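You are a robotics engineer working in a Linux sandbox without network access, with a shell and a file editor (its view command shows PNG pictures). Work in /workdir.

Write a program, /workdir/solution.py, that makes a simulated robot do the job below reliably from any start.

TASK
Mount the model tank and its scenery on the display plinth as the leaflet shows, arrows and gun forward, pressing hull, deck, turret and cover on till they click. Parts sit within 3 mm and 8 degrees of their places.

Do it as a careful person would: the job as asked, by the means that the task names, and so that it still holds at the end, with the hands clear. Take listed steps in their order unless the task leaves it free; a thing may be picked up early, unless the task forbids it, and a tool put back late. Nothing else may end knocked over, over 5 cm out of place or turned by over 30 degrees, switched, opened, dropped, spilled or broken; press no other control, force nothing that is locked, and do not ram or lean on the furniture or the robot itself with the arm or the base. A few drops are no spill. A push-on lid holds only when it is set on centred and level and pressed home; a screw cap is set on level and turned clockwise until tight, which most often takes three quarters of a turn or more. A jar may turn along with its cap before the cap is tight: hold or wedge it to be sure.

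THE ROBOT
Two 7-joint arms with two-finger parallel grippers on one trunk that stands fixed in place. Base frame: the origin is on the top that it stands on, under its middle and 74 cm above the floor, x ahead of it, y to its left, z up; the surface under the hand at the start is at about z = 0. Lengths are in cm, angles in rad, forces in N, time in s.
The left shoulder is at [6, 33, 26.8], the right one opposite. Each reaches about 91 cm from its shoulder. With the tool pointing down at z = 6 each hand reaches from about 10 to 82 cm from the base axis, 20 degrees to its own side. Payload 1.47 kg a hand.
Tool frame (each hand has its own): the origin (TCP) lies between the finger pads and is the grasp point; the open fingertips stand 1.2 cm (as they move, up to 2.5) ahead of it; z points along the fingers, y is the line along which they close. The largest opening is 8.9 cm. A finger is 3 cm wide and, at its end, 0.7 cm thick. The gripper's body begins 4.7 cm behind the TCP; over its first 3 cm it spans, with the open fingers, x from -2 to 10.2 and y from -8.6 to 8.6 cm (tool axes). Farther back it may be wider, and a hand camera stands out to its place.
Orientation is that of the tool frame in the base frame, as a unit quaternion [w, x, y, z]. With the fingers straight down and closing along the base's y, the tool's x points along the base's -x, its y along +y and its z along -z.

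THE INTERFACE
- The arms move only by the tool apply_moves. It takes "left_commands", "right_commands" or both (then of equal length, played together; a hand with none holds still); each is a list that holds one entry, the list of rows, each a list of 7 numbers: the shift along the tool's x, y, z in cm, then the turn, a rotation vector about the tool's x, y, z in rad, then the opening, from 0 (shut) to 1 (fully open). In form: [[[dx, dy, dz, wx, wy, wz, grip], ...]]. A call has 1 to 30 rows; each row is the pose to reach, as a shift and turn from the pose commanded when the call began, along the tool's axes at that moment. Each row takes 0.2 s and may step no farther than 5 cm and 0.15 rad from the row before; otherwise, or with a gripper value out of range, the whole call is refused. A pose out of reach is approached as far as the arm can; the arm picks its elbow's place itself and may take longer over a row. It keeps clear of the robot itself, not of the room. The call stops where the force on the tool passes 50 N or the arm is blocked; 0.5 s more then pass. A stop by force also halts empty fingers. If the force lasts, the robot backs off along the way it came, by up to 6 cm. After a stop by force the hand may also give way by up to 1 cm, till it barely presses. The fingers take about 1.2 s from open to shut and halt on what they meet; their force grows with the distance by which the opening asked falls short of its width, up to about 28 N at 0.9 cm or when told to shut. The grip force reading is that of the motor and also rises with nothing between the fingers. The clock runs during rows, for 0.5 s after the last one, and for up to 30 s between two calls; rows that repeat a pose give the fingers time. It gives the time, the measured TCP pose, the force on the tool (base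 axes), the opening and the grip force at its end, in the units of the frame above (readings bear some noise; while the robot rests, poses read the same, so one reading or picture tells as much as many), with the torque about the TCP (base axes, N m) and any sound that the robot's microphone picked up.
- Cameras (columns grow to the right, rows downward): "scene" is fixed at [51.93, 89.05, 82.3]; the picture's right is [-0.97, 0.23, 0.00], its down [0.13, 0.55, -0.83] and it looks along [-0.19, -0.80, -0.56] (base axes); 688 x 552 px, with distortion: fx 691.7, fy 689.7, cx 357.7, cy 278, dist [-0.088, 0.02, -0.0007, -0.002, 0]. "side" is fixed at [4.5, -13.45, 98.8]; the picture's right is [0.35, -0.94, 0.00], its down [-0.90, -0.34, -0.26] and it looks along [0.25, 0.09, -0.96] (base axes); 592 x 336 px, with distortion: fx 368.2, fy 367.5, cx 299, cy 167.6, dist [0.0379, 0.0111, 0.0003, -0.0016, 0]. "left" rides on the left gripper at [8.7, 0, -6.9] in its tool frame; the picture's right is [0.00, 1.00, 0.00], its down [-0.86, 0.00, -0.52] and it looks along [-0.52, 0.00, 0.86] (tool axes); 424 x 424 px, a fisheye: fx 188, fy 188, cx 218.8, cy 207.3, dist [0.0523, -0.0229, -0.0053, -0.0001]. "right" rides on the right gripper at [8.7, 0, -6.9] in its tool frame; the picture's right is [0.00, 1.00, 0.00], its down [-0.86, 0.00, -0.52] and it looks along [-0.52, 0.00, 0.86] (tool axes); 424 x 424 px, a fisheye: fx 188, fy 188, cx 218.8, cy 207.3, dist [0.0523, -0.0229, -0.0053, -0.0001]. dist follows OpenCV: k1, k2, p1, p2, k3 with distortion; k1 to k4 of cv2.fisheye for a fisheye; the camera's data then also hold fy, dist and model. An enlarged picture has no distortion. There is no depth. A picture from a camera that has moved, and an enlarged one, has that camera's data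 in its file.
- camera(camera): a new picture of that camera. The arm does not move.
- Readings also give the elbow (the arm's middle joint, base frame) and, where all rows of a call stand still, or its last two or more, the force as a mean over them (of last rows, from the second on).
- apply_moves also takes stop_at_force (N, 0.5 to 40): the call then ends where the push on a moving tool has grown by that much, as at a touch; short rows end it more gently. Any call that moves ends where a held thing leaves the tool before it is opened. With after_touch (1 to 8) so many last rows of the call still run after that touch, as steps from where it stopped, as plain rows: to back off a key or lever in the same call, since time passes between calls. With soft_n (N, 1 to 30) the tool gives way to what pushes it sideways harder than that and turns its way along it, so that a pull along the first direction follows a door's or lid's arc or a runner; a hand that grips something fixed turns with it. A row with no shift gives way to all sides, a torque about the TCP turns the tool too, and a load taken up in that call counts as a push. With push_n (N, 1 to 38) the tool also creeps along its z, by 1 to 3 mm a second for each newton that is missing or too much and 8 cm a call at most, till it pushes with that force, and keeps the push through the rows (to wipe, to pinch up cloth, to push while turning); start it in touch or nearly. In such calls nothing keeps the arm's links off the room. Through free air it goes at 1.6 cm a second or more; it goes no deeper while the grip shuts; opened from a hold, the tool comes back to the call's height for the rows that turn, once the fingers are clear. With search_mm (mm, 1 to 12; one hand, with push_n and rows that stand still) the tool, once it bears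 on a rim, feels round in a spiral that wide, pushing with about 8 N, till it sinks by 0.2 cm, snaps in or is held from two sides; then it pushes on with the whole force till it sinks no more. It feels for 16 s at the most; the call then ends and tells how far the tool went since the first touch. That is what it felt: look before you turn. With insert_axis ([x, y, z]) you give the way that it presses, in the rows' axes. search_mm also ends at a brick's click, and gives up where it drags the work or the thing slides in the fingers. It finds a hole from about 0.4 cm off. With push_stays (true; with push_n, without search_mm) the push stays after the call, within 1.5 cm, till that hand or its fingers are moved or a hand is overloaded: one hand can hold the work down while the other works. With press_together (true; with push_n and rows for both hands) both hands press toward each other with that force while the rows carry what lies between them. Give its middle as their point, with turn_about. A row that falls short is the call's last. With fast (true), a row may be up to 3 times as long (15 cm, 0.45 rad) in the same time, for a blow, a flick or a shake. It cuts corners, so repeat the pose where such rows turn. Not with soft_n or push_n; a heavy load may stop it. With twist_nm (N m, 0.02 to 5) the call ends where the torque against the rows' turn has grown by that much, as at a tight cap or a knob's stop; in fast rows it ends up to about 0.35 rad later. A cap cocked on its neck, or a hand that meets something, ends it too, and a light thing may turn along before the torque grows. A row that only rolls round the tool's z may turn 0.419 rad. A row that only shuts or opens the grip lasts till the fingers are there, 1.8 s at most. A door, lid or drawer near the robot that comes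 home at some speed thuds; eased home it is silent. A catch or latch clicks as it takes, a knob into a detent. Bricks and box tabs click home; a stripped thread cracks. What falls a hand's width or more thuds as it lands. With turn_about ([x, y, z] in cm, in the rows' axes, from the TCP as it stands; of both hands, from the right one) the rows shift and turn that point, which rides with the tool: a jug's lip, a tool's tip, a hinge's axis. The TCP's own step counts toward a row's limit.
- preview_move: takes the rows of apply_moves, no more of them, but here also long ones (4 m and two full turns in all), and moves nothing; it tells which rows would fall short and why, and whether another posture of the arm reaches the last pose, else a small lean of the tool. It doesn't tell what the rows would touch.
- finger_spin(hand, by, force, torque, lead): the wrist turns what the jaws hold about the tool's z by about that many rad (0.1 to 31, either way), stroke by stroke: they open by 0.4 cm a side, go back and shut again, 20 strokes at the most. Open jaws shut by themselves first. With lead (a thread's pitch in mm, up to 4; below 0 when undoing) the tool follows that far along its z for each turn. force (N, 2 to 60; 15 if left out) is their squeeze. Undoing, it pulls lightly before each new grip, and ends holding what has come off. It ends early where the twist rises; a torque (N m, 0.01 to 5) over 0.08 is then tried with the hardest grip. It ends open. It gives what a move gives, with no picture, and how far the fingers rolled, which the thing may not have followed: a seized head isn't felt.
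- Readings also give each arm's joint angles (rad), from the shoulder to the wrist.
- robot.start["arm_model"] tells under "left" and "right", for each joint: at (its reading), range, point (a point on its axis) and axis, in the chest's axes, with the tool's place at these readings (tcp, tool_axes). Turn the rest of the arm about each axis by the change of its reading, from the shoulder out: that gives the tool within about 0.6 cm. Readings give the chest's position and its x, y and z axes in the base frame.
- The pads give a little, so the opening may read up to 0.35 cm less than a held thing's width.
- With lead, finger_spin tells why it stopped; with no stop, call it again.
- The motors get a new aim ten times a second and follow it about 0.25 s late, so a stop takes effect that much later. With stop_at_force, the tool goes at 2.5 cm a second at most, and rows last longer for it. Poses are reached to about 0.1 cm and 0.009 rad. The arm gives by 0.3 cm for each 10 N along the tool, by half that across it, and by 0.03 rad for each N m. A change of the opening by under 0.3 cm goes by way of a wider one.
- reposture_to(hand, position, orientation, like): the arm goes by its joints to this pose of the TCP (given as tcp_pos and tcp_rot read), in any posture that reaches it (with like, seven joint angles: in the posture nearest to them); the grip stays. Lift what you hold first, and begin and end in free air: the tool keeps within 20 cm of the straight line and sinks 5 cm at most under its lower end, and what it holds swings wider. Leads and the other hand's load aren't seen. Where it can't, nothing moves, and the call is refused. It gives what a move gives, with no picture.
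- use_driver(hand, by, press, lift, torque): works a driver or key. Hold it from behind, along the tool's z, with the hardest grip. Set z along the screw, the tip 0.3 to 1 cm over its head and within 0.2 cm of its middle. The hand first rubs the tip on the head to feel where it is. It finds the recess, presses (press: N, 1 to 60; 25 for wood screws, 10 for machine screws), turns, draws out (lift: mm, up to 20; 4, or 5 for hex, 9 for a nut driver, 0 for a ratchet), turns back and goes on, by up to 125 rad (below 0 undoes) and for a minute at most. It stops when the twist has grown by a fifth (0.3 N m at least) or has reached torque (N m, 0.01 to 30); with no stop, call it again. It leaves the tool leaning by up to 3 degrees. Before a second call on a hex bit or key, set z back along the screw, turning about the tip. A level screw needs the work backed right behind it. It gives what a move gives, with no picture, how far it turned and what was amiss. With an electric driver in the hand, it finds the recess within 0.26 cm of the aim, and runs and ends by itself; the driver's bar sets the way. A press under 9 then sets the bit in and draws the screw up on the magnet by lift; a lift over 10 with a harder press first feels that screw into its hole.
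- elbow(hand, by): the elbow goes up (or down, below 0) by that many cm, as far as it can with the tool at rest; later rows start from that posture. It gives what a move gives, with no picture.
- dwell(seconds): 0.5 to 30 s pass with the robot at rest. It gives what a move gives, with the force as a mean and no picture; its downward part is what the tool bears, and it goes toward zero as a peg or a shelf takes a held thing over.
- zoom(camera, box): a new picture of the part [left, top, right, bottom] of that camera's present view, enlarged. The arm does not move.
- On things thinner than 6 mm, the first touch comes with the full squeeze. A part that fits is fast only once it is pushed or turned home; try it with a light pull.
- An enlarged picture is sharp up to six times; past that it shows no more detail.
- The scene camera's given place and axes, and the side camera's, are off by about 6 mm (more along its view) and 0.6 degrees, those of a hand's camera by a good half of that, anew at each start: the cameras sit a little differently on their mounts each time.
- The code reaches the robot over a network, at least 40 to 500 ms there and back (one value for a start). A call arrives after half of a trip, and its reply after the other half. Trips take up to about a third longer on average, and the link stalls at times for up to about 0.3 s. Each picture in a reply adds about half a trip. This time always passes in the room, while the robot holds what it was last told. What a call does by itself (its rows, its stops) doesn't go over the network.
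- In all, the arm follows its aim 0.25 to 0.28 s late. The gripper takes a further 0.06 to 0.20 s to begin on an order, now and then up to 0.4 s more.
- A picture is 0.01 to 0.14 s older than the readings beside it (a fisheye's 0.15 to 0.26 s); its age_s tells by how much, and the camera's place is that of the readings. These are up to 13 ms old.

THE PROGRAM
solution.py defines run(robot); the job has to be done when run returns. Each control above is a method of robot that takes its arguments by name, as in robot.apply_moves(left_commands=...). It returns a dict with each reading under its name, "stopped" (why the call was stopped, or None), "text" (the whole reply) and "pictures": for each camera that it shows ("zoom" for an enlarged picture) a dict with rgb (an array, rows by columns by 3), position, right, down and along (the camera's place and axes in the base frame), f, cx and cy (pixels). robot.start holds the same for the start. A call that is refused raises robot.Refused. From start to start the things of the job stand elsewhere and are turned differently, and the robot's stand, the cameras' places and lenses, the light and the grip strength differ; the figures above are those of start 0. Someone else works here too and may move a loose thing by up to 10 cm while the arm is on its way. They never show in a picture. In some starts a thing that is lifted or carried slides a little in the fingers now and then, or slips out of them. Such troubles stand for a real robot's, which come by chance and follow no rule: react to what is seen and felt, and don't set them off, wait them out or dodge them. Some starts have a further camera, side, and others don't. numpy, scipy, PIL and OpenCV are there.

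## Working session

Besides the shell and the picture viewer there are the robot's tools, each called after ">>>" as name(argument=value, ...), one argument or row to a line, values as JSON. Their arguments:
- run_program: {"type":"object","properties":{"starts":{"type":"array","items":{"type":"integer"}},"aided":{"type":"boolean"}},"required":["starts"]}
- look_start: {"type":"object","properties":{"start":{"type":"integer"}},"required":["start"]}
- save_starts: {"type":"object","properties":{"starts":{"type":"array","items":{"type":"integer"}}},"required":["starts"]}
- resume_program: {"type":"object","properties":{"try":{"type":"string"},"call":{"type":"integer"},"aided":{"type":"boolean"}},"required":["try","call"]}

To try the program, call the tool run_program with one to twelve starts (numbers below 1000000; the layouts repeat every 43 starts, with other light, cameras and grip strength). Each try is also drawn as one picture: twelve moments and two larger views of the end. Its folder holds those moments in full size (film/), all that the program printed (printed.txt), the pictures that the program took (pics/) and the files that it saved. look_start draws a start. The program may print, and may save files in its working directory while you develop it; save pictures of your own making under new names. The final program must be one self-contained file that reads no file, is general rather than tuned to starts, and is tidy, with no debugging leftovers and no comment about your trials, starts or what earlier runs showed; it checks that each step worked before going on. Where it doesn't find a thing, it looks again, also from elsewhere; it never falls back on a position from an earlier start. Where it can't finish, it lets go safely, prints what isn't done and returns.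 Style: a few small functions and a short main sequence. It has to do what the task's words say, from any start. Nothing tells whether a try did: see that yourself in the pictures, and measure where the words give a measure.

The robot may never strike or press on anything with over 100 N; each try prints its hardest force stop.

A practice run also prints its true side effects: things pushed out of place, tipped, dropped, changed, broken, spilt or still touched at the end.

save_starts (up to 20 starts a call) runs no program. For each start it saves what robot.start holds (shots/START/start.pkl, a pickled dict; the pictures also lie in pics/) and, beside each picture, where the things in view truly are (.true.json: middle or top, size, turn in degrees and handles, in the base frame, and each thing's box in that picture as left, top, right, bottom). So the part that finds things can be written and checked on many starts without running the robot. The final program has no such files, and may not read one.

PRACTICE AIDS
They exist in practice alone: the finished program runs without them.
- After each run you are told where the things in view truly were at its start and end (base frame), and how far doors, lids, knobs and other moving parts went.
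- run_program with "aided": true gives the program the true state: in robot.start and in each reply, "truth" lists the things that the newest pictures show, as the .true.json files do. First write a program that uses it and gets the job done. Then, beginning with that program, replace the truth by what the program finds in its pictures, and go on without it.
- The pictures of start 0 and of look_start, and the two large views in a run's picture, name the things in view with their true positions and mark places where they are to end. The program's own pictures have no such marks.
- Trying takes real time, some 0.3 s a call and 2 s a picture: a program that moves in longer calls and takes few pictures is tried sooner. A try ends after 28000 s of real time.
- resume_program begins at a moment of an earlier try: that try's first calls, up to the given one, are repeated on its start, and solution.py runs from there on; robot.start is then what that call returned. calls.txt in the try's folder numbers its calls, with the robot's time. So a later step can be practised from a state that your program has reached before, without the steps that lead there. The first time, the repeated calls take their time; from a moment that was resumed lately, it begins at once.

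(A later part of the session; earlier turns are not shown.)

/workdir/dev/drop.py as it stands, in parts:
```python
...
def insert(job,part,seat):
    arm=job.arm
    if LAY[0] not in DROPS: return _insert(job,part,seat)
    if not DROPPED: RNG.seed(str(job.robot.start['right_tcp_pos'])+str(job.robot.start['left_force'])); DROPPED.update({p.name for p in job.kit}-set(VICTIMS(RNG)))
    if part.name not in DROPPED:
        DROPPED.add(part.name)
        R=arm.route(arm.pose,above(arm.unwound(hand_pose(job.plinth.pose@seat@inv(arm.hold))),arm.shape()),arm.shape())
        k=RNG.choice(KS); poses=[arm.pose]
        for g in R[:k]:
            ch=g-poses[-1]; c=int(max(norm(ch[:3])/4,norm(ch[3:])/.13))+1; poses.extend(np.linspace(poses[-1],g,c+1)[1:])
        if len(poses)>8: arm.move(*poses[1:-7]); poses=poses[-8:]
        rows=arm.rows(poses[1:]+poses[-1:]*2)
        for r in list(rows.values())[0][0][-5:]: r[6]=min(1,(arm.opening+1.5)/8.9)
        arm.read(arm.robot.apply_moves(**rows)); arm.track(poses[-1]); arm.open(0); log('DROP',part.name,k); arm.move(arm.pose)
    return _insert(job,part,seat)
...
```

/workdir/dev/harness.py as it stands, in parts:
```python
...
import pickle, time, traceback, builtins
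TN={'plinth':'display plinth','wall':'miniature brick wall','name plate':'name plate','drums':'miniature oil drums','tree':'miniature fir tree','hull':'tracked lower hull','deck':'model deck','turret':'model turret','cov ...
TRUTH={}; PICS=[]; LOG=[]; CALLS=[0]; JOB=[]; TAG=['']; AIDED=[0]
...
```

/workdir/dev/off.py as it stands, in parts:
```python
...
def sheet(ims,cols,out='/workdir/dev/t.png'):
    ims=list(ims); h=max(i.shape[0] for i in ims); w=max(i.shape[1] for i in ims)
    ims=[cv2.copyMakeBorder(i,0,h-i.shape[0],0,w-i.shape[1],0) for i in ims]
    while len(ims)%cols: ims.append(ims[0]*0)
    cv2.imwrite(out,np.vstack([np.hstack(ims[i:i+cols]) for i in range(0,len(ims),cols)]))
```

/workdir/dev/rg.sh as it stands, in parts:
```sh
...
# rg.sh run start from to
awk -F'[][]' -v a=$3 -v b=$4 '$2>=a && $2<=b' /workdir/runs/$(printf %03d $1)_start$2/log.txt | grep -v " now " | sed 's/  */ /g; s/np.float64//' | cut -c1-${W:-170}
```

```bash
cd /workdir/dev; sed -n '/===== tree/,$p' ../runs/055_start1011/log.txt | sed 's/  */ /g; s/np.float64//; s/miniature fir //' | grep -v "measure\|touch\|choose 9 None\|preview" | cut -c1-150 | head -90
```

```text
[133] ===== tree t 322.3
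[134] choose 9 ('right', [47.87, 17.13, 3.2, -3.05, 0.0], [29.51, -11.21, 4.5, 0.08, 0.0], (2.3))
[143] MOVED tree [48.2, 17.4, 2.1] 171.0 -> [48.2, 17.4, 2.9] 171.0 0
[144] picked w 1.98 14.8 1.35
[145] right [33.11 -5.64 10.51] F [-0.4, -0.1, 0.2] w 1.34 stopped in row 22 (right hand): the held thing left the tool; the comm HEARD thud 
[145] PRINT Setback: the tree slipped out of the fingers. 
[154] inspect tree [32. 12.] 0.44 LOW ([33.25, 12.25, 0.0, 10.0], 'lying', ([34.1, 12.5, 0.8], -92.0, 99, [-0.9, 2.5]))
[160] inspect tree [ 30. -34.] 0.62 LOW ([29.09, -34.87, 0.0, 160.0], 'lying', ([34.1, 12.5, 0.8], -92.0, 99, [-0.9, 2.5]))
[164] inspect tree [ 30. -26.] 0.59 LOW ([31.32, -27.06, 0.0, -25.0], 'lying', ([34.1, 12.5, 0.8], -92.0, 99, [-0.9, 2.5]))
[172] inspect tree [ 30. -36.] 0.62 LOW ([29.09, -34.97, 0.0, 160.0], 'lying', ([34.1, 12.5, 0.8], -92.0, 99, [-0.9, 2.5]))
[176] inspect tree [ 30. -28.] 0.59 LOW ([31.35, -27.11, 0.0, -25.0], 'lying', ([34.1, 12.5, 0.8], -92.0, 99, [-0.9, 2.5]))
[182] inspect tree [33. -6.] 0.03 LOW ([31.73, -7.61, 0.0, -90.0], 'lying', ([34.1, 12.5, 0.8], -92.0, 99, [-0.9, 2.5]))
[182] PRINT Setback: the tree did not turn up in any view. 
[189] inspect tree [ 43. -28.] 0.65 LOW ([44.31, -28.78, 0.0, 20.0], 'lying', ([34.1, 12.5, 0.8], -92.0, 99, [-0.9, 2.5]))
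[193] inspect tree [ 30. -26.] 0.54 LOW ([31.32, -27.2, 0.0, -20.0], 'lying', ([34.1, 12.5, 0.8], -92.0, 99, [-0.9, 2.5]))
[197] inspect tree [ 61. -20.] 0.52 LOW ([59.78, -18.36, 0.0, 65.0], 'up', ([34.1, 12.5, 0.8], -92.0, 99, [-0.9, 2.5]))
[203] inspect tree [32. 12.] 0.59 LOW ([33.29, 12.3, 0.0, 10.0], 'lying', ([34.1, 12.5, 0.8], -92.0, 99, [-0.9, 2.5]))
[209] inspect tree [ 30. -35.] 0.62 LOW ([29.19, -35.01, 0.0, 165.0], 'lying', ([34.1, 12.5, 0.8], -92.0, 99, [-0.9, 2.5]))
[213] inspect tree [ 43. -29.] 0.65 LOW ([44.35, -28.83, 0.0, 20.0], 'lying', ([34.1, 12.5, 0.8], -92.0, 99, [-0.9, 2.5]))
[217] inspect tree [ 30. -27.] 0.54 LOW ([29.82, -29.33, 0.0, -45.0], 'lying', ([34.1, 12.5, 0.8], -92.0, 99, [-0.9, 2.5]))
[225] inspect tree [33. -6.] 0.01 LOW ([31.73, -7.61, 0.0, -90.0], 'lying', ([34.1, 12.5, 0.8], -92.0, 99, [-0.9, 2.5]))
[229] WARN in_seat name plate 0.18 ('off', [-0.08, 0.0, 0.0, -180.0], 'tilt', 0)
[234] choose 40 ('right', [34.47, 11.71, 4.67, -0.79, 0.21], [36.77, 6.16, 4.67, -0.79, 0.21], (9.4))
[241] MOVED tree [34.1, 12.4, 0.8] -93.0 -> [34.2, 12.1, 0.8] -115.0 99
[242] DRAGGED [34.61 6.58 1.16] ([34.2, 12.1, 0.8], -115.0, 99, [-0.7, 2.3])
[250] inspect tree [32. 11.] 0.75 LOW ([33.41, 11.85, 0.0, 10.0], 'lying', ([34.2, 12.1, 0.8], -115.0, 99, [-0.7, 2.3]))
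[254] inspect tree [ 58. -21.] 0.54 LOW ([59.76, -18.79, 0.0, 80.0], 'up', ([34.2, 12.1, 0.8], -115.0, 99, [-0.7, 2.3]))
[260] inspect tree [34. 12.] 0.70 LOW ([33.48, 11.9, 0.0, 15.0], 'lying', ([34.2, 12.1, 0.8], -115.0, 99, [-0.7, 2.3]))
[266] inspect tree [ 30. -35.] 0.62 LOW ([29.19, -35.1, 0.0, 160.0], 'lying', ([34.2, 12.1, 0.8], -115.0, 99, [-0.7, 2.3]))
[270] inspect tree [ 30. -27.] 0.59 LOW ([29.34, -29.51, 1.9, -33.0], 'lying', ([34.2, 12.1, 0.8], -115.0, 99, [-0.7, 2.3]))
[276] inspect tree [ 30. -36.] 0.63 LOW ([29.19, -35.14, 0.0, 160.0], 'lying', ([34.2, 12.1, 0.8], -115.0, 99, [-0.7, 2.3]))
[280] inspect tree [ 44. -33.] 0.65 LOW ([45.48, -31.15, 1.5, 67.54], 'lying', ([34.2, 12.1, 0.8], -115.0, 99, [-0.7, 2.3]))
[286] inspect tree [35. 7.] 0.11 LOW ([33.68, 8.55, 0.0, 90.0], 'lying', ([34.2, 12.1, 0.8], -115.0, 99, [-0.7, 2.3]))
[287] choose 40 ('right', [34.87, 11.94, 4.67, -0.0, 0.21], [37.17, 6.4, 4.67, -0.0, 0.21], (9.2))
[293] MOVED tree [34.2, 12.1, 0.8] -115.0 -> [34.4, 11.5, 0.8] 119.0 99
[294] DRAGGED [34.73 6.14 1.16] ([34.4, 11.5, 0.8], 119.0, 99, [-0.9, 2.5])
[301] inspect tree [32. 11.] 0.69 LOW ([33.51, 11.02, 0.0, 20.0], 'lying', ([34.4, 11.5, 0.8], 119.0, 99, [-0.9, 2.5]))
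[307] inspect tree [34. 12.] 0.69 LOW ([33.59, 11.06, 0.0, 20.0], 'lying', ([34.4, 11.5, 0.8], 119.0, 99, [-0.9, 2.5]))
[313] inspect tree [ 47. -30.] 0.66 LOW ([45.94, -31.09, 0.0, 25.0], 'lying', ([34.4, 11.5, 0.8], 119.0, 99, [-0.9, 2.5]))
[317] inspect tree [ 30. -34.] 0.62 LOW ([29.19, -34.9, 0.0, 160.0], 'lying', ([34.4, 11.5, 0.8], 119.0, 99, [-0.9, 2.5]))
[321] inspect tree [ 30. -26.] 0.59 LOW ([31.32, -27.09, 0.0, -25.0], 'lying', ([34.4, 11.5, 0.8], 119.0, 99, [-0.9, 2.5]))
[327] inspect tree [ 30. -35.] 0.62 LOW ([29.19, -34.99, 0.0, 160.0], 'lying', ([34.4, 11.5, 0.8], 119.0, 99, [-0.9, 2.5]))
[331] inspect tree [ 31. -28.] 0.59 LOW ([31.37, -27.12, 0.0, -25.0], 'lying', ([34.4, 11.5, 0.8], 119.0, 99, [-0.9, 2.5]))
[337] inspect tree [35. 6.] 0.17 LOW ([34.11, 8.1, 0.0, 90.0], 'lying', ([34.4, 11.5, 0.8], 119.0, 99, [-0.9, 2.5]))
[338] choose 40 ('right', [34.85, 11.38, 4.67, 0.79, 0.21], [37.15, 5.84, 4.67, 0.79, 0.21], (8.9))
[344] MOVED tree [34.3, 11.5, 0.8] 119.0 -> [34.4, 11.2, 0.8] 114.0 99
[345] DRAGGED [34.88 5.14 1.16] ([34.4, 11.2, 0.8], 114.0, 99, [-0.9, 2.5])
[352] inspect tree [32. 11.] 0.85 LOW ([33.64, 10.78, 0.0, 20.0], 'lying', ([34.4, 11.2, 0.8], 114.0, 99, [-0.9, 2.5]))
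[366] calibrated left [-0.307 0.055 -0.411 0.002 0.001 -0.003] ('err', [-0.14, 0.05, 0.0, -0.56])
[367] choose 40 ('left', [34.8, 10.27, 4.67, -0.79, 0.21], [37.1, 4.73, 4.67, -0.79, 0.21], (8.7))
[373] MOVED tree [34.4, 11.2, 0.8] 114.0 -> [34.6, 10.9, 0.8] 111.0 99
[374] DRAGGED [35.01 4.9 1.16] ([34.6, 10.9, 0.8], 111.0, 99, [-0.7, 2.3])
[381] inspect tree [33. 10.] 0.93 ([33.79, 10.48, 0.0, 20.0], 'lying', ([34.6, 10.9, 0.8], 111.0, 99, [-0.7, 2.3]))
[382] choose 40 ('right', [34.45, 9.68, 4.8, 1.57, -0.38], [36.74, 4.14, 4.8, 1.57, -0.38], (8.7))
[388] MOVED tree [34.6, 10.9, 0.8] 112.0 -> [34.7, 10.6, 0.8] 111.0 99
[388] MOVED clear display cover [29.8, 23.0, 2.9] 116.0 -> [30.3, 22.2, 2.9] 115.0 0
[389] DRAGGED [35.15 4.6 1.16] ([34.7, 10.6, 0.8], 111.0, 99, [-0.7, 2.3])
[396] inspect tree [33. 9.] 0.67 LOW ([33.93, 10.16, 0.0, 25.0], 'lying', ([34.7, 10.6, 0.8], 111.0, 99, [-0.7, 2.3]))
[402] inspect tree [34. 11.] 0.67 LOW ([33.94, 10.16, 0.0, 25.0], 'lying', ([34.7, 10.6, 0.8], 111.0, 99, [-0.7, 2.3]))
[408] inspect tree [ 47. -30.] 0.66 LOW ([45.83, -30.98, 0.0, 20.0], 'lying', ([34.7, 10.6, 0.8], 111.0, 99, [-0.7, 2.3]))
[412] inspect tree [ 30. -35.] 0.62 LOW ([29.16, -34.96, 0.0, 160.0], 'lying', ([34.7, 10.6, 0.8], 111.0, 99, [-0.7, 2.3]))
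[417] inspect tree [ 30. -26.] 0.59 LOW ([31.43, -27.13, 0.0, -25.0], 'lying', ([34.7, 10.6, 0.8], 111.0, 99, [-0.7, 2.3]))
[423] inspect tree [ 30. -36.] 0.62 LOW ([29.09, -34.96, 0.0, 160.0], 'lying', ([34.7, 10.6, 0.8], 111.0, 99, [-0.7, 2.3]))
[427] inspect tree [ 43. -30.] 0.66 LOW ([44.24, -28.74, 0.0, 15.0], 'lying', ([34.7, 10.6, 0.8], 111.0, 99, [-0.7, 2.3]))
[431] inspect tree [ 30. -29.] 0.59 LOW ([31.3, -27.18, 0.0, -25.0], 'lying', ([34.7, 10.6, 0.8], 111.0, 99, [-0.7, 2.3]))
[437] inspect tree [35. 5.] 0.08 LOW ([34.43, 6.57, 0.0, 90.0], 'lying', ([34.7, 10.6, 0.8], 111.0, 99, [-0.7, 2.3]))
[438] choose 40 ('right', [34.74, 10.04, 4.8, 2.36, -0.38], [37.04, 4.49, 4.8, 2.36, -0.38], (8.4))
[440] PRINT Setback: the tree did not show at the expected place. 
[449] inspect tree [33. 10.] 0.79 LOW ([33.93, 10.14, 0.0, 25.0], 'lying', ([34.7, 10.6, 0.8], 111.0, 99, [-0.7, 2.3]))
[453] WARN in_seat name plate 0.13 ('off', [-0.08, 0.0, 0.0, -180.0], 'tilt', 0)
[458] choose 40 ('right', [34.61, 10.84, 4.67, 1.57, 0.21], [36.91, 5.3, 4.67, 1.57, 0.21], (8.4))
[465] DRAGGED [35.33 4.18 1.16] ([34.7, 10.6, 0.8], 111.0, 99, [-0.7, 2.3])
[472] inspect tree [33. 10.] 0.88 ([33.93, 10.17, 0.0, 25.0], 'lying', ([34.7, 10.6, 0.8], 111.0, 99, [-0.7, 2.3]))
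[473] choose 40 ('right', [35.3, 9.23, 4.67, -0.79, 0.21], [37.6, 3.69, 4.67, -0.79, 0.21], (8.5))
[481] DRAGGED [35.33 4.21 1.16] ([34.7, 10.6, 0.8], 111.0, 99, [-0.7, 2.3])
[489] inspect tree [33. 10.] 0.67 LOW ([33.79, 10.12, 0.0, 25.0], 'lying', ([34.7, 10.6, 0.8], 111.0, 99, [-0.7, 2.3]))
[495] inspect tree [34. 11.] 0.67 LOW ([33.94, 10.2, 0.0, 25.0], 'lying', ([34.7, 10.6, 0.8], 111.0, 99, [-0.7, 2.3]))
[501] inspect tree [ 47. -30.] 0.66 LOW ([45.83, -31.01, 0.0, 20.0], 'lying', ([34.7, 10.6, 0.8], 111.0, 99, [-0.7, 2.3]))
[505] inspect tree [ 30. -34.] 0.62 LOW ([29.19, -34.93, 0.0, 160.0], 'lying', ([34.7, 10.6, 0.8], 111.0, 99, [-0.7, 2.3]))
[509] inspect tree [ 30. -26.] 0.59 LOW ([31.43, -27.12, 0.0, -25.0], 'lying', ([34.7, 10.6, 0.8], 111.0, 99, [-0.7, 2.3]))
[515] inspect tree [ 30. -36.] 0.62 LOW ([29.09, -34.96, 0.0, 160.0], 'lying', ([34.7, 10.6, 0.8], 111.0, 99, [-0.7, 2.3]))
[519] inspect tree [ 30. -29.] 0.59 LOW ([31.3, -27.18, 0.0, -25.0], 'lying', ([34.7, 10.6, 0.8], 111.0, 99, [-0.7, 2.3]))
[525] inspect tree [35. 4.] 0.03 LOW ([34.4, 6.18, 0.0, 90.0], 'lying', ([34.7, 10.6, 0.8], 111.0, 99, [-0.7, 2.3]))
[526] choose 40 ('right', [34.13, 9.52, 4.8, 0.79, -0.38], [36.43, 3.97, 4.8, 0.79, -0.38], (8.6))
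[532] MOVED tree [34.7, 10.6, 0.8] 111.0 -> [34.7, 10.3, 0.8] 105.0 99
[533] DRAGGED [35.19 4.16 1.16] ([34.7, 10.3, 0.8], 105.0, 99, [-0.9, 2.5])
[540] inspect tree [33. 10.] 0.86 LOW ([33.97, 9.89, 0.0, 20.0], 'lying', ([34.7, 10.3, 0.8], 105.0, 99, [-0.9, 2.5]))
[541] choose 40 ('right', [35.6, 9.57, 4.67, -0.0, 0.21], [37.89, 4.02, 4.67, -0.0, 0.21], (8.4))
[547] MOVED tree [34.7, 10.3, 0.8] 105.0 -> [34.7, 9.9, 0.8] 96.0 99
[548] DRAGGED [35.34 4.01 1.16] ([34.7, 9.9, 0.8], 96.0, 99, [-0.9, 2.5])
```

```bash
cd /workdir/dev; python3 - <<'EOF'
from off import *
d='/workdir/runs/054_start1011/pics/'
ims=[]
for n in '303_zoom 305_zoom 341_zoom 344_zoom 380_right 382_zoom 384_zoom 386_zoom 389_zoom 391_right 393_zoom 395_zoom'.split():
    im=cv2.imread(d+n+'.png'); im=cv2.resize(im,(360,360)); cv2.putText(im,n,(3,14),0,.5,(0,0,255)); ims.append(im)
sheet(ims,4)
EOF
sed -n 280,345p ../runs/054_start1011/calls.txt | sed 's/apply_moves/a/' | tr '\n' ';'; cat flip.py drop.py
```

```text
280 605.8 s zoom;281 606.3 s preview_move;282 610.6 s a;283 610.9 s zoom;284 611.4 s preview_move;285 615.6 s a;286 615.9 s zoom;287 616.4 s preview_move;288 619.3 s a;289 619.6 s zoom;290 620.0 s preview_move;291 624.2 s a;292 624.5 s zoom;293 626.4 s a;294 626.6 s preview_move;295 627.0 s preview_move;296 631.0 s a;297 631.3 s zoom;298 633.0 s a;299 635.9 s a;300 636.1 s zoom;301 638.6 s a;302 640.8 s a;303 642.4 s a;304 644.2 s a;305 646.5 s a;306 653.3 s a;307 656.3 s a;308 660.7 s a;309 667.5 s a;310 668.9 s a;311 670.3 s a;312 671.6 s a;313 672.0 s preview_move;314 672.3 s preview_move;315 672.7 s preview_move;316 673.0 s preview_move;317 673.3 s preview_move;318 673.6 s preview_move;319 673.9 s preview_move;320 674.2 s preview_move;321 674.6 s preview_move;322 674.9 s preview_move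;323 677.3 s a;324 677.6 s preview_move;325 684.5 s a;326 686.7 s a;327 688.1 s a;328 692.6 s a;329 694.0 s a;330 695.4 s a;331 699.8 s a;332 706.7 s a;333 707.7 s a;334 708.0 s camera;335 712.7 s a;336 713.0 s zoom;337 716.0 s a;338 716.3 s zoom;339 722.8 s a;340 723.0 s zoom;341 726.0 s a;342 726.4 s zoom;343 732.9 s a;344 733.2 s camera;345 737.9 s a;
# deliberate flips of the cover (practice only)
_init=Job.__init__; FLIP=set()
def init(job,robot):
    _init(job,robot)
    if layout() in FLIPS: job.parts[:]=job.parts[7:]; FLIP.update(job.parts)
Job.__init__=init
_advance=Job.advance; _measure=Job.measure
Job.measure=lambda job,part: None if part in FLIP else _measure(job,part)
def advance(job,part):
    if part in FLIP and not on_end(part,part.pose):
        R=part.rests()[1+LAY[0]%2]; part.pose=part.pose@frame(*-moved(R,(0,0,2.9))[:2])@R; log('FLIP',part.name)
    _advance(job,part)
    if LAY[0] not in FLIPS: return
    job.arm.look()
    if part.lost and tr(part.name)[2]>45 or part.tries>4: FLIP.discard(part)
    log('now',tr(part.name))
Job.advance=advance

# deliberate drops (practice only)
import random
RNG=random.Random(); DROPPED=set()
_insert=Job.insert
def insert(job,part,seat):
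    arm=job.arm
    if LAY[0] not in DROPS: return _insert(job,part,seat)
    if not DROPPED: RNG.seed(str(job.robot.start['right_tcp_pos'])+str(job.robot.start['left_force'])); DROPPED.update({p.name for p in job.kit}-set(VICTIMS(RNG)))
    if part.name not in DROPPED:
        DROPPED.add(part.name)
        R=arm.route(arm.pose,above(arm.unwound(hand_pose(job.plinth.pose@seat@inv(arm.hold))),arm.shape()),arm.shape())
        k=RNG.choice(KS); poses=[arm.pose]
        for g in R[:k]:
            ch=g-poses[-1]; c=int(max(norm(ch[:3])/4,norm(ch[3:])/.13))+1; poses.extend(np.linspace(poses[-1],g,c+1)[1:])
        if len(poses)>8: arm.move(*poses[1:-7]); poses=poses[-8:]
        rows=arm.rows(poses[1:]+poses[-1:]*2)
        for r in list(rows.values())[0][0][-5:]: r[6]=min(1,(arm.opening+1.5)/8.9)
        arm.read(arm.robot.apply_moves(**rows)); arm.track(poses[-1]); arm.open(0); log('DROP',part.name,k); arm.move(arm.pose)
    return _insert(job,part,seat)
Job.insert=insert
```

View /workdir/dev/t.png

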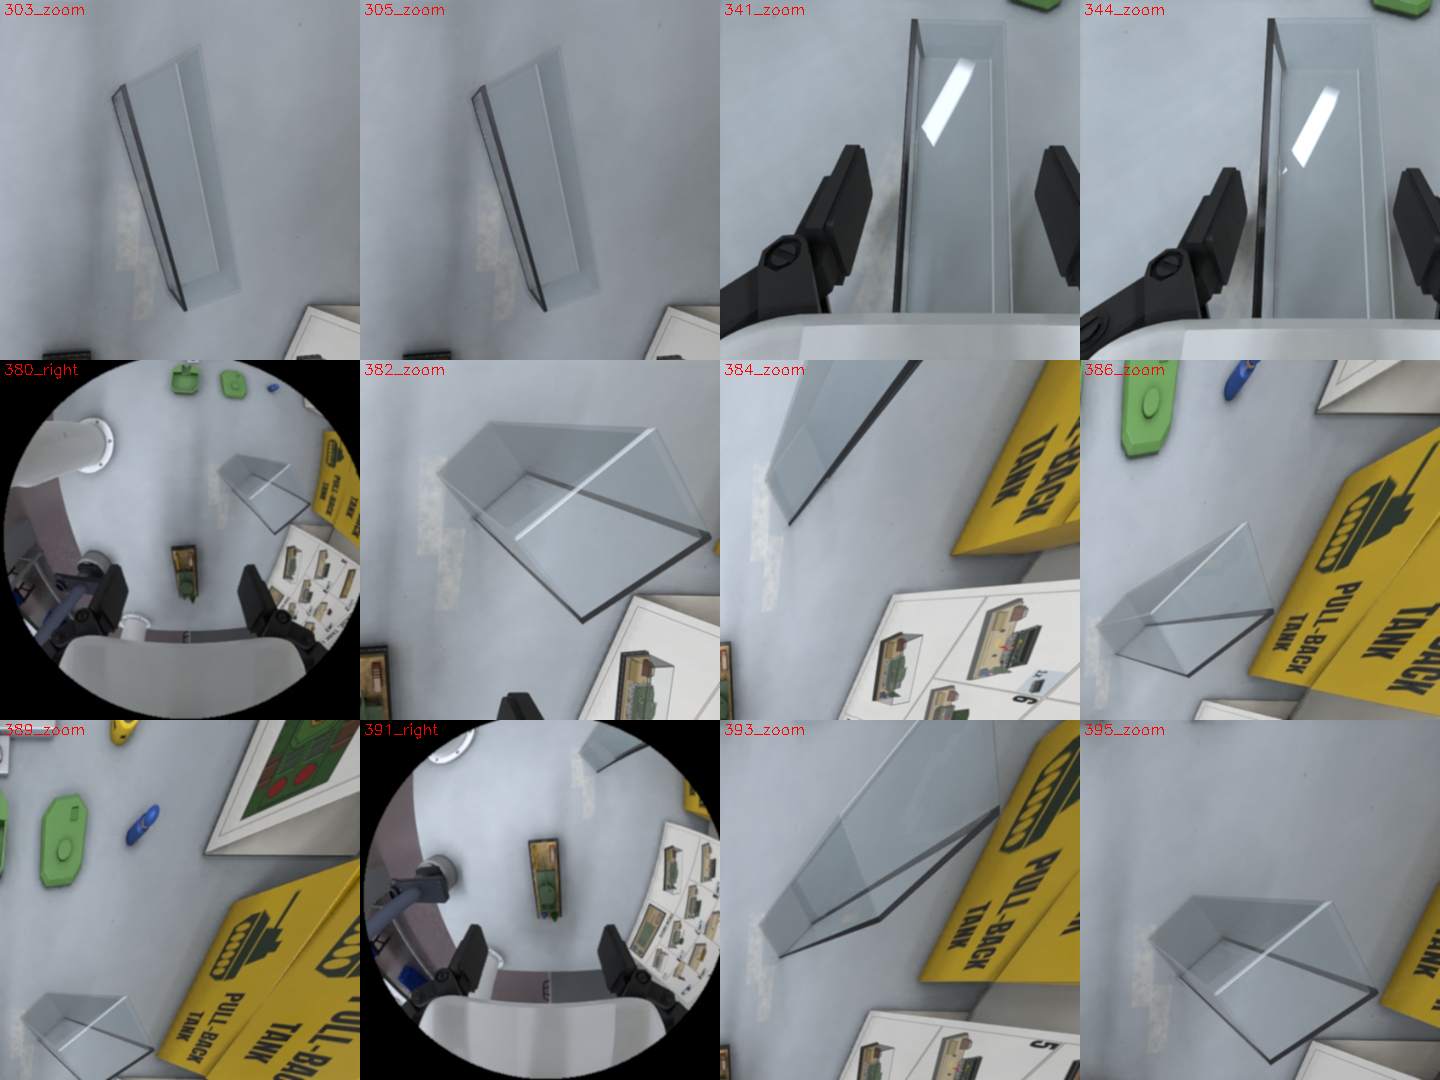

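```bash
cd /workdir/dev; ls; cat build.sh; diff -r src src_054 && echo same; wc -l src/*
```

```text
a.txt
a1.py
a2.py
a3.py
am.py
b.txt
ba.py
ba1.py
ba2.py
ba3.py
build.sh
c1.py
c2.py
c3.py
cal.pkl
ck.py
cn.py
common.py
cover46.pkl
coverup.pkl
cpairs.pkl
drop.py
e1.py
e2.py
e3.py
e4.py
ed.py
flip.py
h1.py
harness.py
hullv.pkl
k1.py
k2.py
lay1.png
lay2.png
layouts.py
lf.py
lg.py
lgp.py
m.png
m1.py
m2.py
m3.py
m4.py
m_deck.png
m_drums.png
m_hull.png
m_plate.png
m_tree.png
m_turret.png
m_wall.png
meas.pkl
mode.py
motion.py
o1.py
o2.py
off.py
p1.py
p2.py
pairs39.pkl
par0.pkl
par8.pkl
pl.py
pl46.pkl
plinthv.pkl
plm.pkl
q1.py
q2.py
q3.py
q4.py
q5.py
q6.py
q7.py
q8.py
q9.py
r1.py
r2.py
r3.py
r4.py
r5.py
rg.sh
s2.py
s3.py
sk.py
sol.py
sol_old.py
src
src_039
src_046
src_048
src_051
src_052
src_054
st.py
stub.py
survey.py
t.png
t1.py
t2.png
tile.py
tr.py
x1.py
x2.py
x3.py
x4.py
x5.py
#!/bin/bash
# build.sh [extra files...] -> /workdir/solution.py ; also dev/sol.py (clean)
cd /workdir/dev; cat src/*.py > sol.py; cat sol.py "$@" > ../solution.py; python3 -c "import ast;ast.parse(open('/workdir/solution.py').read())"; wc -l sol.py
same
   81 src/1_geometry.py
  110 src/2_kit.py
  147 src/3_vision.py
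  105 src/4_search.py
  264 src/5_arm.py
  108 src/6_plan.py
  460 src/7_job.py
 1275 total
```

```bash
cd /workdir/dev; cat src/7_job.py
```

```text
# ---------------------------------------------------------------- the job

LOOKOUTS = (-60, -38, -16, 6, 28)   # y of the camera in the views that cover the table
SPREAD = 64                         # how far apart in y parts of this kit may lie
ASIDE = (-2, 13), (9, 22), (-8, 16)  # y of the camera from a part in the two views that inspect it
SIGHTS = [(2.3, -2, 0, 10), (0.8, -4, 8, 14), (0.8, -4, -8, 14),       # the hand's twist and place in the calibrating views
          (0, -1, 0, 10), (-0.8, -4, 8, 14), (-2.3, -2, 0, 10)]
SPIRALS = np.linspace(0.05, 0.17, 18), np.linspace(0.12, 0.35, 28)     # radii of the searches for a seat


def lookout(y):
    return np.array([27, np.clip(y, LOOKOUTS[0], LOOKOUTS[-1] + 2) - 8.7, 27, pi / 2, 0])


class Job:
    def __init__(self, robot):
        self.robot = robot
        self.left, self.right = self.arms = [Arm(robot, side) for side in ("left", "right")]
        self.plinth, *self.parts = self.kit = make_kit()
        self.arm = self.left            # the one at work
        self.bare = self.plinth.paints
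        self.seats = {}                 # the mounted parts and their frames on the plinth
        self.unsure = False             # the scenery is due for a look, being complete or after a mishap
        self.places = []                # where parts lay at first
        self.searches = 0

    def use(self, arm):
        """Parks the other arm, so that this one has the table to itself."""
        if self.arm is not arm:
            self.arm.park()
            self.arm = arm

    def waiting(self):
        return [part for part in self.parts if part not in self.seats]

    def model(self, without=None):
        """The paints of the plinth and of what is mounted on it."""
        return self.bare + [(moved(seat, piece), colour) for part, seat in self.seats.items() if part is not without
                            for piece, colour in part.paints]

    def others(self, part):
        """The rest of the kit, with the poses."""
        poses = {other: other.pose for other in self.kit if other is not part and other.pose is not None}
        return poses | {other: self.plinth.pose @ seat for other, seat in self.seats.items() if other is not part}

    def note_mounted(self, part, seat):
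        self.seats[part] = seat
        self.plinth.paints = self.model()
        self.unsure = not part.clicks and all(other.clicks for other in self.waiting())
        part.tries = self.left.stalls = self.right.stalls = 0

    # ------------------------------------------------------------ looking

    def look_out(self, y):
        self.use(self.right)
        self.arm.open()
        self.arm.travel(lookout(y))

    def look(self, part, points=None):
        """A new view in which to seek the part."""
        view = self.arm.look(points)
        if part is not self.plinth and not self.plinth.lost:
            for piece, colour in self.model(without=part):
                fill(view.backdrop, view.project(moved(self.plinth.pose, piece)), colour)
        return view

    def survey(self):
        """Notes where each part seems to be, and then makes sure."""
        for y in LOOKOUTS:
            self.look_out(y)
            view = self.arm.look()
            for part in self.kit:
                likeness, pose = next(sweep(view, part))
                if likeness > part.likeness:
                    part.likeness, part.pose = likeness, pose
        for part in sorted(self.kit, key=lambda part: part.pose[1, 3]):
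            if self.among_kit(part.pose):
                part.likeness, part.pose = self.inspect(part, part.pose[:2, 3])
                if part.likeness > part.par:
                    part.known, part.lost = True, False
                    self.places.append(part.pose[:2, 3])

    def among_kit(self, pose):
        return all(abs(pose[1, 3] - y) < SPREAD for _, y in self.places)

    def inspect(self, part, place):
        """The part's likeness and pose near that place, from enlarged views from two sides."""
        radius, reach, views = part.radius + 1.5, max(2, part.radius / 2), []
        for y in sorted(place[1] + np.array(ASIDE[self.searches % 3]), key=lambda y: norm(lookout(y) - self.arm.pose)):
            self.look_out(y)
            views.append(self.look(part, lathe((radius, 0), (radius, reach)) + (*place, 0)))
        likeness, pose = next(matches(views, part, all_ways(part, place), (reach, reach)))
        tops = {there[2, 3] + solid[:, 2].max() for other, there in self.others(part).items() if other.radius > 4
                for solid in other.solids if gap(moved(inv(there), [(*place, there[2, 3] + 1)]), solid) < part.radius + 1}
        if part.known and tops:
            starts = (likeness, pose), next(matches(views, part, all_ways(part, place, tops, 36), (3, 3)))
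            better, perched = settled(views, part, max(starts, key=lambda start: start[0])[1])
            if better > likeness and moved(perched - pose, part.points)[:, 2].mean() > 0.55:
                return better, perched
        if part.known and part.ways is ONE_WAY and upright(pose) and likeness > 0.8 and not shows_top(views, part, pose):
            pose = pose @ part.lying(0, 180)
        return likeness, pose

    def guesses(self, part):
        """Places where the part may be, beginning near where it was. Each search looks from other lookouts."""
        self.searches += 1
        for y in sorted(np.add(LOOKOUTS, 7 * (self.searches % 3 - 1)), key=lambda y: abs(y - 3 - part.pose[1, 3])):
            self.look_out(y)
            for likeness, pose in islice(sweep(self.look(part), part), 3):
                taken = any(not other.lost and other.likeness > likeness and other is not self.plinth
                            and gap(moved(inv(there), [pose[:3, 3]]), other.points) < 0.1
                            for other, there in self.others(part).items())
                if likeness > 0.55 * part.par and not taken and (self.among_kit(pose) or part.was_near(pose)):
                    yield pose[:2, 3]
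        if part.known:
            yield part.pose[:2, 3]

    def find(self, part):
        """Searches the table for the part. Near where it was, a poorer match does if there is no good one."""
        finds = []
        for place in self.guesses(part):
            likeness, pose = self.inspect(part, place)
            merit = likeness / part.par + 0.1 * part.was_near(pose)
            if merit > (0.75 if part.was_near(pose) else 0.93):
                finds.append((merit, likeness, pose))
            if merit > 1:
                break
        if not finds:
            raise Setback(f"the {part.name} did not turn up in any view")
        _, part.likeness, part.pose = max(finds, key=lambda find: find[0])
        part.known, part.lost = True, False

    def hide_mounted(self, view):
        view.hide([moved(self.plinth.pose @ seat, piece) for part, seat in self.seats.items() for piece in part.pieces])
        return view

    def measure(self, part):
        """Measures the part from where the hand is."""
        if on_end(part, part.pose):     # it has just been set there
            return
        view = self.look(part, moved(part.pose, np.vstack(part.pieces)))
        turns = [shifted(part.pose, 0, 0, turn) for turn in np.radians([0] if part.ways is ANY_WAY else range(-8, 9, 2))]
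        likeness, pose = next(matches([view], part, turns, (2.5, 2.5)))
        least = min(part.par, part.likeness) - (0.44 if self.arm.load else 0.3)     # a load blocks much of the view
        part.lost = likeness < least or norm(pose[:2, 3] - part.pose[:2, 3]) > 1.8
        if part.lost:
            raise Setback(f"the {part.name} did not show at the expected place")
        if part.on_table():
            fits = [fit(self.hide_mounted(view), part, start) for start in (pose, part.pose)]
            place, pose = pose[:2, 3], max(fits, key=lambda fitted: support(view, part, fitted))
            if part.radius > 4:     # a shadow can pass for a long part's end, so its colours limit the shift
                pose[:2, 3] = place + (pose[:2, 3] - place) / max(1, norm(pose[:2, 3] - place) / 0.15)
        part.pose = pose

    def in_seat(self, part):
        pose = self.plinth.pose @ self.seats[part]
        return next(matches([self.look(part, moved(pose, part.points))], part, [pose], (0.3, 0.3)))[0] > 0.38

    def review(self):
        """Looks whether the scenery is still in its seats. What is not has to be mounted again."""
        missing = [part for part in self.seats if not part.clicks]
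        for aside in (*ASIDE[0], ASIDE[2][0]):
            if missing:
                self.look_out(self.plinth.pose[1, 3] + aside)
                self.measure(self.plinth)
                missing = [part for part in missing if not self.in_seat(part)]
        for part in missing:
            part.pose, part.lost = self.plinth.pose @ self.seats.pop(part), True
        self.plinth.paints, self.unsure = self.model(), False

    def calibrate(self):
        """Finds how the arm's camera sits, from views of the plinth from several sides."""
        arm, middle, views = self.arm, self.plinth.pose[:2, 3], []
        arm.open()
        for twist, *place in SIGHTS[::1 if arm.pose[3] > arm.azimuth(arm.pose) else -1]:
            yaw = atan2(*(middle - arm.base)[::-1]) + twist
            sight = arm.easy_near(np.r_[moved(frame(*middle, 0, yaw), place), yaw, 0])
            if arm.reaches(arm.route(arm.pose, sight, arm.shape())):
                arm.travel(sight)
                views.append(self.hide_mounted(arm.look(moved(self.plinth.pose, self.plinth.points))))
        if len(views) < 4:
            arm.stalls += 1
            raise Setback(f"the {arm.side} arm could not look at the plinth from all sides")
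        pose = fit_mount(views, self.plinth, self.plinth.pose)
        if min(support(view, self.plinth, pose) for view in views) < 0.35:
            arm.mount_error[:] = 0
            self.plinth.lost = True
            raise Setback("the views of the plinth do not agree")
        self.plinth.pose, arm.calibrated = pose, True

    # ------------------------------------------------------------ planning

    def crowding(self, part, hand, opening):
        """Grows as the hand at that frame comes near the room or other parts."""
        points = moved(hand, hand_points(opening))
        cost = room_cost(points, max(LEAFLET_FOOT, hand[0, 3] + 3)) + 20 * max(0, 0.6 - moved(hand, BODY)[:, 2].min())
        cost += np.clip(-room_gaps(moved(hand, [MOUNT[:3, 3]]))[0], 0, 2)    # the camera stands out toward the leaflet
        for other, pose in self.others(part).items():
            if norm(pose[:2, 3] - hand[:2, 3]) < 35:
                room = min(gap(moved(inv(pose), points), solid) for solid in other.solids)
                cost += max(0, 1 - room) + 40 * np.clip(-room, 0, 0.25)
        return cost

    def ranked(self, part, pose, carries):
        """The carries of the part from that pose by either arm, as (cost, arm, carry), easiest first."""
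        options = []
        for carry in carries:
            ends = pose @ carry.grip, carry.goal @ carry.grip
            cost = carry.cost + sum(self.crowding(part, end, carry.opening(play)) for end, play in zip(ends, (1.6, 0.8)))
            for arm in self.arms:
                strain = sum(arm.strain(arm.unwound(hand_pose(end))) for end in ends)
                options.append((cost + strain + 0.8 * (arm is self.left) + arm.distrust(ends[0]), arm, carry))
        return sorted(options, key=lambda option: option[0])

    def within_reach(self, part, carry):
        """Tells whether the arm at work gets through the carry from its present posture."""
        arm, empty = self.arm, hand_points(carry.opening())
        pick, place = (arm.unwound(hand_pose(end @ carry.grip)) for end in (part.pose, carry.goal))
        loaded = np.vstack([empty, moved(inv(carry.grip), part.points)])
        across = arm.route(above(pick, loaded), above(place, loaded), loaded) if carry.width else []
        past_pick, past_place = (end + np.r_[0.04 * (arm.base - end[:2]), -0.4, 0, 0] for end in (pick, place))
        return arm.reaches([*arm.route(arm.pose, hover(part, pick, empty), empty), pick, past_pick,
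                            *across, place, past_place])

    def choose(self, part, carries, limit):
        """Puts the arm to work that can do one of the carries most easily, and gives that carry, if any."""
        options = [(arm, carry) for cost, arm, carry in self.ranked(part, part.pose, carries)[:20] if cost < limit]
        for misses, (arm, carry) in enumerate(options[:3] + options):   # the best get another try from an easy posture
            self.use(arm)
            if not on_end(part, part.pose):     # else the arm keeps near, since the part stands tall
                if misses == 3 or arm.tangled:
                    arm.untangle()
                if not arm.calibrated:
                    self.calibrate()
            arm.open(carry.opening())
            if self.within_reach(part, carry):
                return carry
            arm.tried.append(part.pose @ carry.grip)

    def onward(self, part, pose):
        """The carries that take the part on from that pose: to its seat, or first onto its foot."""
        if upright(pose):
            return seatings(part, self.plinth.pose)
        if not part.clear:
            return list(rightings(part, pose))
        carries = list(swings(part, pose))
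        for carry in carries:
            carry.cost += 3 * max(0, 3 - self.clearance(part, carry.goal))
            carry.cost += self.prospect(part, carry.goal) if on_end(part, carry.goal) else 0
        return carries

    def prospect(self, part, pose):
        """How hard it will be to take the part on from that pose."""
        options = self.ranked(part, pose, self.onward(part, pose)[::3]) if part.on_table() else [[0]]
        return options[0][0] if options else 30

    def clearance(self, part, pose):
        """How far the part at that pose would keep from everything else."""
        spots = moved(pose, part.spots)
        return min(*room_gaps(spots, LEAFLET_FOOT + 4),
                   *(gap(moved(inv(there), spots), solid) for other, there in self.others(part).items() for solid in other.solids))

    def handy_places(self, part):
        """Free places among those of the kit from which the part is easy to take on, as (cost, frame)."""
        lie = inv(level_under(part, part.pose)) @ part.pose
        poses = [frame(*(one + other) / 2, 0, turn * pi / 4) @ lie
                 for one, other in combinations_with_replacement(self.places, 2) for turn in range(8)]
        poses.sort(key=lambda pose: 0.15 * abs(pose[0, 3] - LANE) - min(self.clearance(part, pose), 7))
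        options = [(self.prospect(part, pose) + 0.01 * norm(pose - part.pose), pose)
                   for pose in poses[:60] if self.clearance(part, pose) > 1]
        return sorted(options, key=lambda option: option[0])[:8]

    def open_places(self, part):
        """Places near the part, with more room, to which it can slide, as (cost, frame)."""
        options = []
        for turn in np.arange(16) * pi / 8:
            way = [shifted(part.pose, far * cos(turn), far * sin(turn), 0) for far in np.linspace(0, 6, 5)]
            rooms = np.array([self.clearance(part, pose) for pose in way])
            blocked = np.maximum(0, min(rooms[0], 0.5) - rooms).sum()
            outward = norm(way[-1][:2, 3] - np.mean(self.places, axis=0))
            cramped = max(0, 4 - rooms[-1]) + 0.5 * max(0, 12 - room_gaps(moved(way[-1], part.spots))[1:].min())
            options.append((10 * blocked + cramped + 0.3 * min(20, self.prospect(part, way[-1])) + 0.1 * outward, way[-1]))
        return sorted(options, key=lambda option: option[0])[:5]

    # ------------------------------------------------------------ handling

    def aim(self, part, carry):
        """The hand's pose on the part."""
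        return self.arm.pose + difference(hand_pose(part.pose @ carry.grip), self.arm.pose)

    def approach(self, part, carry):
        """Brings the hand down to just over its pose on the part."""
        arm = self.arm
        arm.tried.append(part.pose @ carry.grip)
        arm.travel(hover(part, self.aim(part, carry), arm.shape()))
        self.measure(part)
        arm.move(hover(part, self.aim(part, carry), arm.shape()))
        if arm.move(raised(self.aim(part, carry), 0.5), step=0.5, stop_at_force=4):
            raise Setback(f"the fingers met something on their way down to the {part.name}")

    def pick(self, part, carry):
        arm = self.arm
        self.approach(part, carry)
        if part.on_table():
            self.measure(part)
        arm.move(self.aim(part, carry), step=0.15, stop_at_force=3)
        arm.open(0)
        slack = 0.4 if part.on_table() and upright(part.pose) else 0.6 * carry.width
        if not carry.width - slack < arm.opening < carry.width + min(slack, 1):
            raise Setback(f"the fingers did not close on the {part.name}")
        shift = (inv(arm.at) @ part.pose - inv(carry.grip))[:3, 3]     # the pads centre and square the part
        arm.ease()
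        if arm.move(raised(arm.pose, 0.8), step=0.3, stop_at_force=8):
            raise Setback(f"the {part.name} did not come up")
        if not part.on_table():
            arm.open(0)
            arm.ease()
        arm.load, arm.hold = part, frame(shift[0], 0, shift[2]) @ inv(carry.grip)
        arm.rise()

    def drag(self, part, carry):
        arm, way = self.arm, np.r_[(carry.goal - part.pose)[:3, 3], 0, 0]
        self.approach(part, carry)
        arm.touch(above(raised(arm.pose, -2), arm.shape(), 0.6))
        arm.push(np.linspace(arm.pose, arm.pose + way, 20), 3)
        part.pose, part.lost = carry.goal, True
        arm.rise()

    def put_down(self, goal):
        arm, part = self.arm, self.arm.load
        pose = above(arm.unwound(hand_pose(goal @ inv(arm.hold))), arm.shape(), 0)
        arm.travel(above(pose, arm.shape()))
        if not arm.move(raised(pose, 1), step=0.4, stop_at_force=3):
            arm.touch(pose)
        part.pose, part.lost = goal, not on_end(part, goal)
        arm.release()

    def sink(self, part, home):
        """Feels for the ground beside the pocket, then works the part in. Tells whether it went in."""
        arm, aside = self.arm, home + np.r_[-0.3 * np.sign(part.seat[1]) * self.plinth.pose[:2, 1], 0, 0, 0]
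        arm.move(raised(aside, arm.pose[2] - home[2]))
        ground = arm.touch(aside)
        arm.move(raised(aside, ground + 0.25), raised(home, ground + 0.25), step=0.2)
        for radii in (None, *SPIRALS):
            if radii is not None:
                arm.wiggle(home, radii, 2)
            if arm.touch(home) < ground - 0.65 * part.depth:
                return True
        return False

    def press(self, part, home):
        """Presses on the part's top with the fingertips."""
        arm, top = self.arm, raised(home, part.solids[0][:, 2].max() - part.grip)
        arm.move(raised(top, 1.1), step=1)
        arm.open(part.width - 1.5)
        arm.touch(top, 8)
        arm.move(raised(top, 1.1), step=1)
        arm.open(part.width + 2)

    def click(self, part, home, due):
        """Works the part onto its seat and presses it. Tells whether it clicked, and else grips it again."""
        arm, self.arm.load = self.arm, None
        arm.touch(raised(home, 0.6))
        arm.open(arm.opening - 0.17)    # a light grip lets it settle
        for radii in (None, *SPIRALS):
            if arm.clicks < due and radii is not None:
                arm.wiggle(home, radii, 1.5)
            if arm.clicks < due:
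                arm.touch(home, 3)
        arm.open(part.width + 0.8)
        if arm.clicks < due:
            self.press(part, home)
        if arm.clicks < due:
            arm.move(raised(home, 0.15), step=0.3, stop_at_force=3)
            arm.open(0)
            arm.ease()
            arm.load = part
        return arm.clicks >= due

    def insert(self, part, seat):
        def home():
            return arm.unwound(hand_pose(self.plinth.pose @ seat @ frame(ahead) @ inv(arm.hold)))

        arm, due = self.arm, self.arm.clicks + 1
        for ahead in 0, 0.3, -0.3:
            sight = above(np.r_[home()[:4], np.clip(home()[4], -0.25, 0.45)], arm.shape())
            arm.travel(sight if sight[4] == home()[4] else arm.easy_near(sight))
            self.measure(self.plinth)
            arm.move(above(home(), arm.shape()))
            if not arm.move(raised(home(), part.depth + 0.9), step=0.4, stop_at_force=3):
                if self.click(part, home(), due) if part.clicks else self.sink(part, home()):
                    self.note_mounted(part, seat)
                    arm.release()
                    return
            arm.rise()
        raise Setback(f"the {part.name} did not go into its seat")

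    def advance(self, part):
        """Takes the part to its seat if it can, and else to where that will be easier."""
        plinth = self.plinth.pose
        direct = part.on_table() and self.choose(part, self.onward(part, part.pose), 25 if on_end(part, part.pose) else 9)
        carry = (direct or self.choose(part, shifts(part, self.handy_places(part)), 9 if part.on_table() else 18)
                 or self.choose(part, drags(part, self.open_places(part)), 40))
        if not carry:
            self.arm.tangled = True
            raise Setback(f"no arm can take the {part.name} from where it lies")
        if not carry.width:
            self.drag(part, carry)
            return
        self.pick(part, carry)
        if direct and upright(part.pose):
            self.insert(part, inv(plinth) @ carry.goal)
        else:
            self.put_down(carry.goal)

    def tackle(self, part):
        """Looks for whatever is in doubt, and goes on with the part if it is still the next one."""
        if not self.places:
            self.survey()
        for thing in self.plinth, part:
            if thing.lost:
                self.find(thing)
        if self.unsure and part.on_table():
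            self.review()
        if part is self.waiting()[0]:
            self.advance(part)

    def recover(self, part):
        """Puts back what the hand holds, and gets it clear."""
        part.lost = self.unsure = True
        if self.arm.load:
            self.arm.rise()
            self.put_down(part.pose)
        else:
            self.arm.release()

    def attempt(self, step, *arguments):
        """Tells whether the step went through. A picture that can't be evaluated counts as a setback too."""
        try:
            step(*arguments)
        except (Setback, self.robot.Refused, ValueError, cv2.error) as setback:
            print(f"Setback: {setback}.")
            return False
        return True

    def work_on(self, part):
        """One try with the part. Tells whether the job can go on."""
        part.tries += 1
        return part.tries <= 14 and (self.attempt(self.tackle, part) or any(self.attempt(self.recover, part) for _ in range(3)))


def run(robot):
    job = Job(robot)
    while job.waiting() and job.work_on(job.waiting()[0]):
        pass
    if job.arm.load:
        job.attempt(job.arm.abandon)
    job.attempt(job.arm.park)
    undone = ", ".join(part.name for part in job.waiting())
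    print(f"Not mounted: {undone}." if undone else "All parts are mounted.")
```

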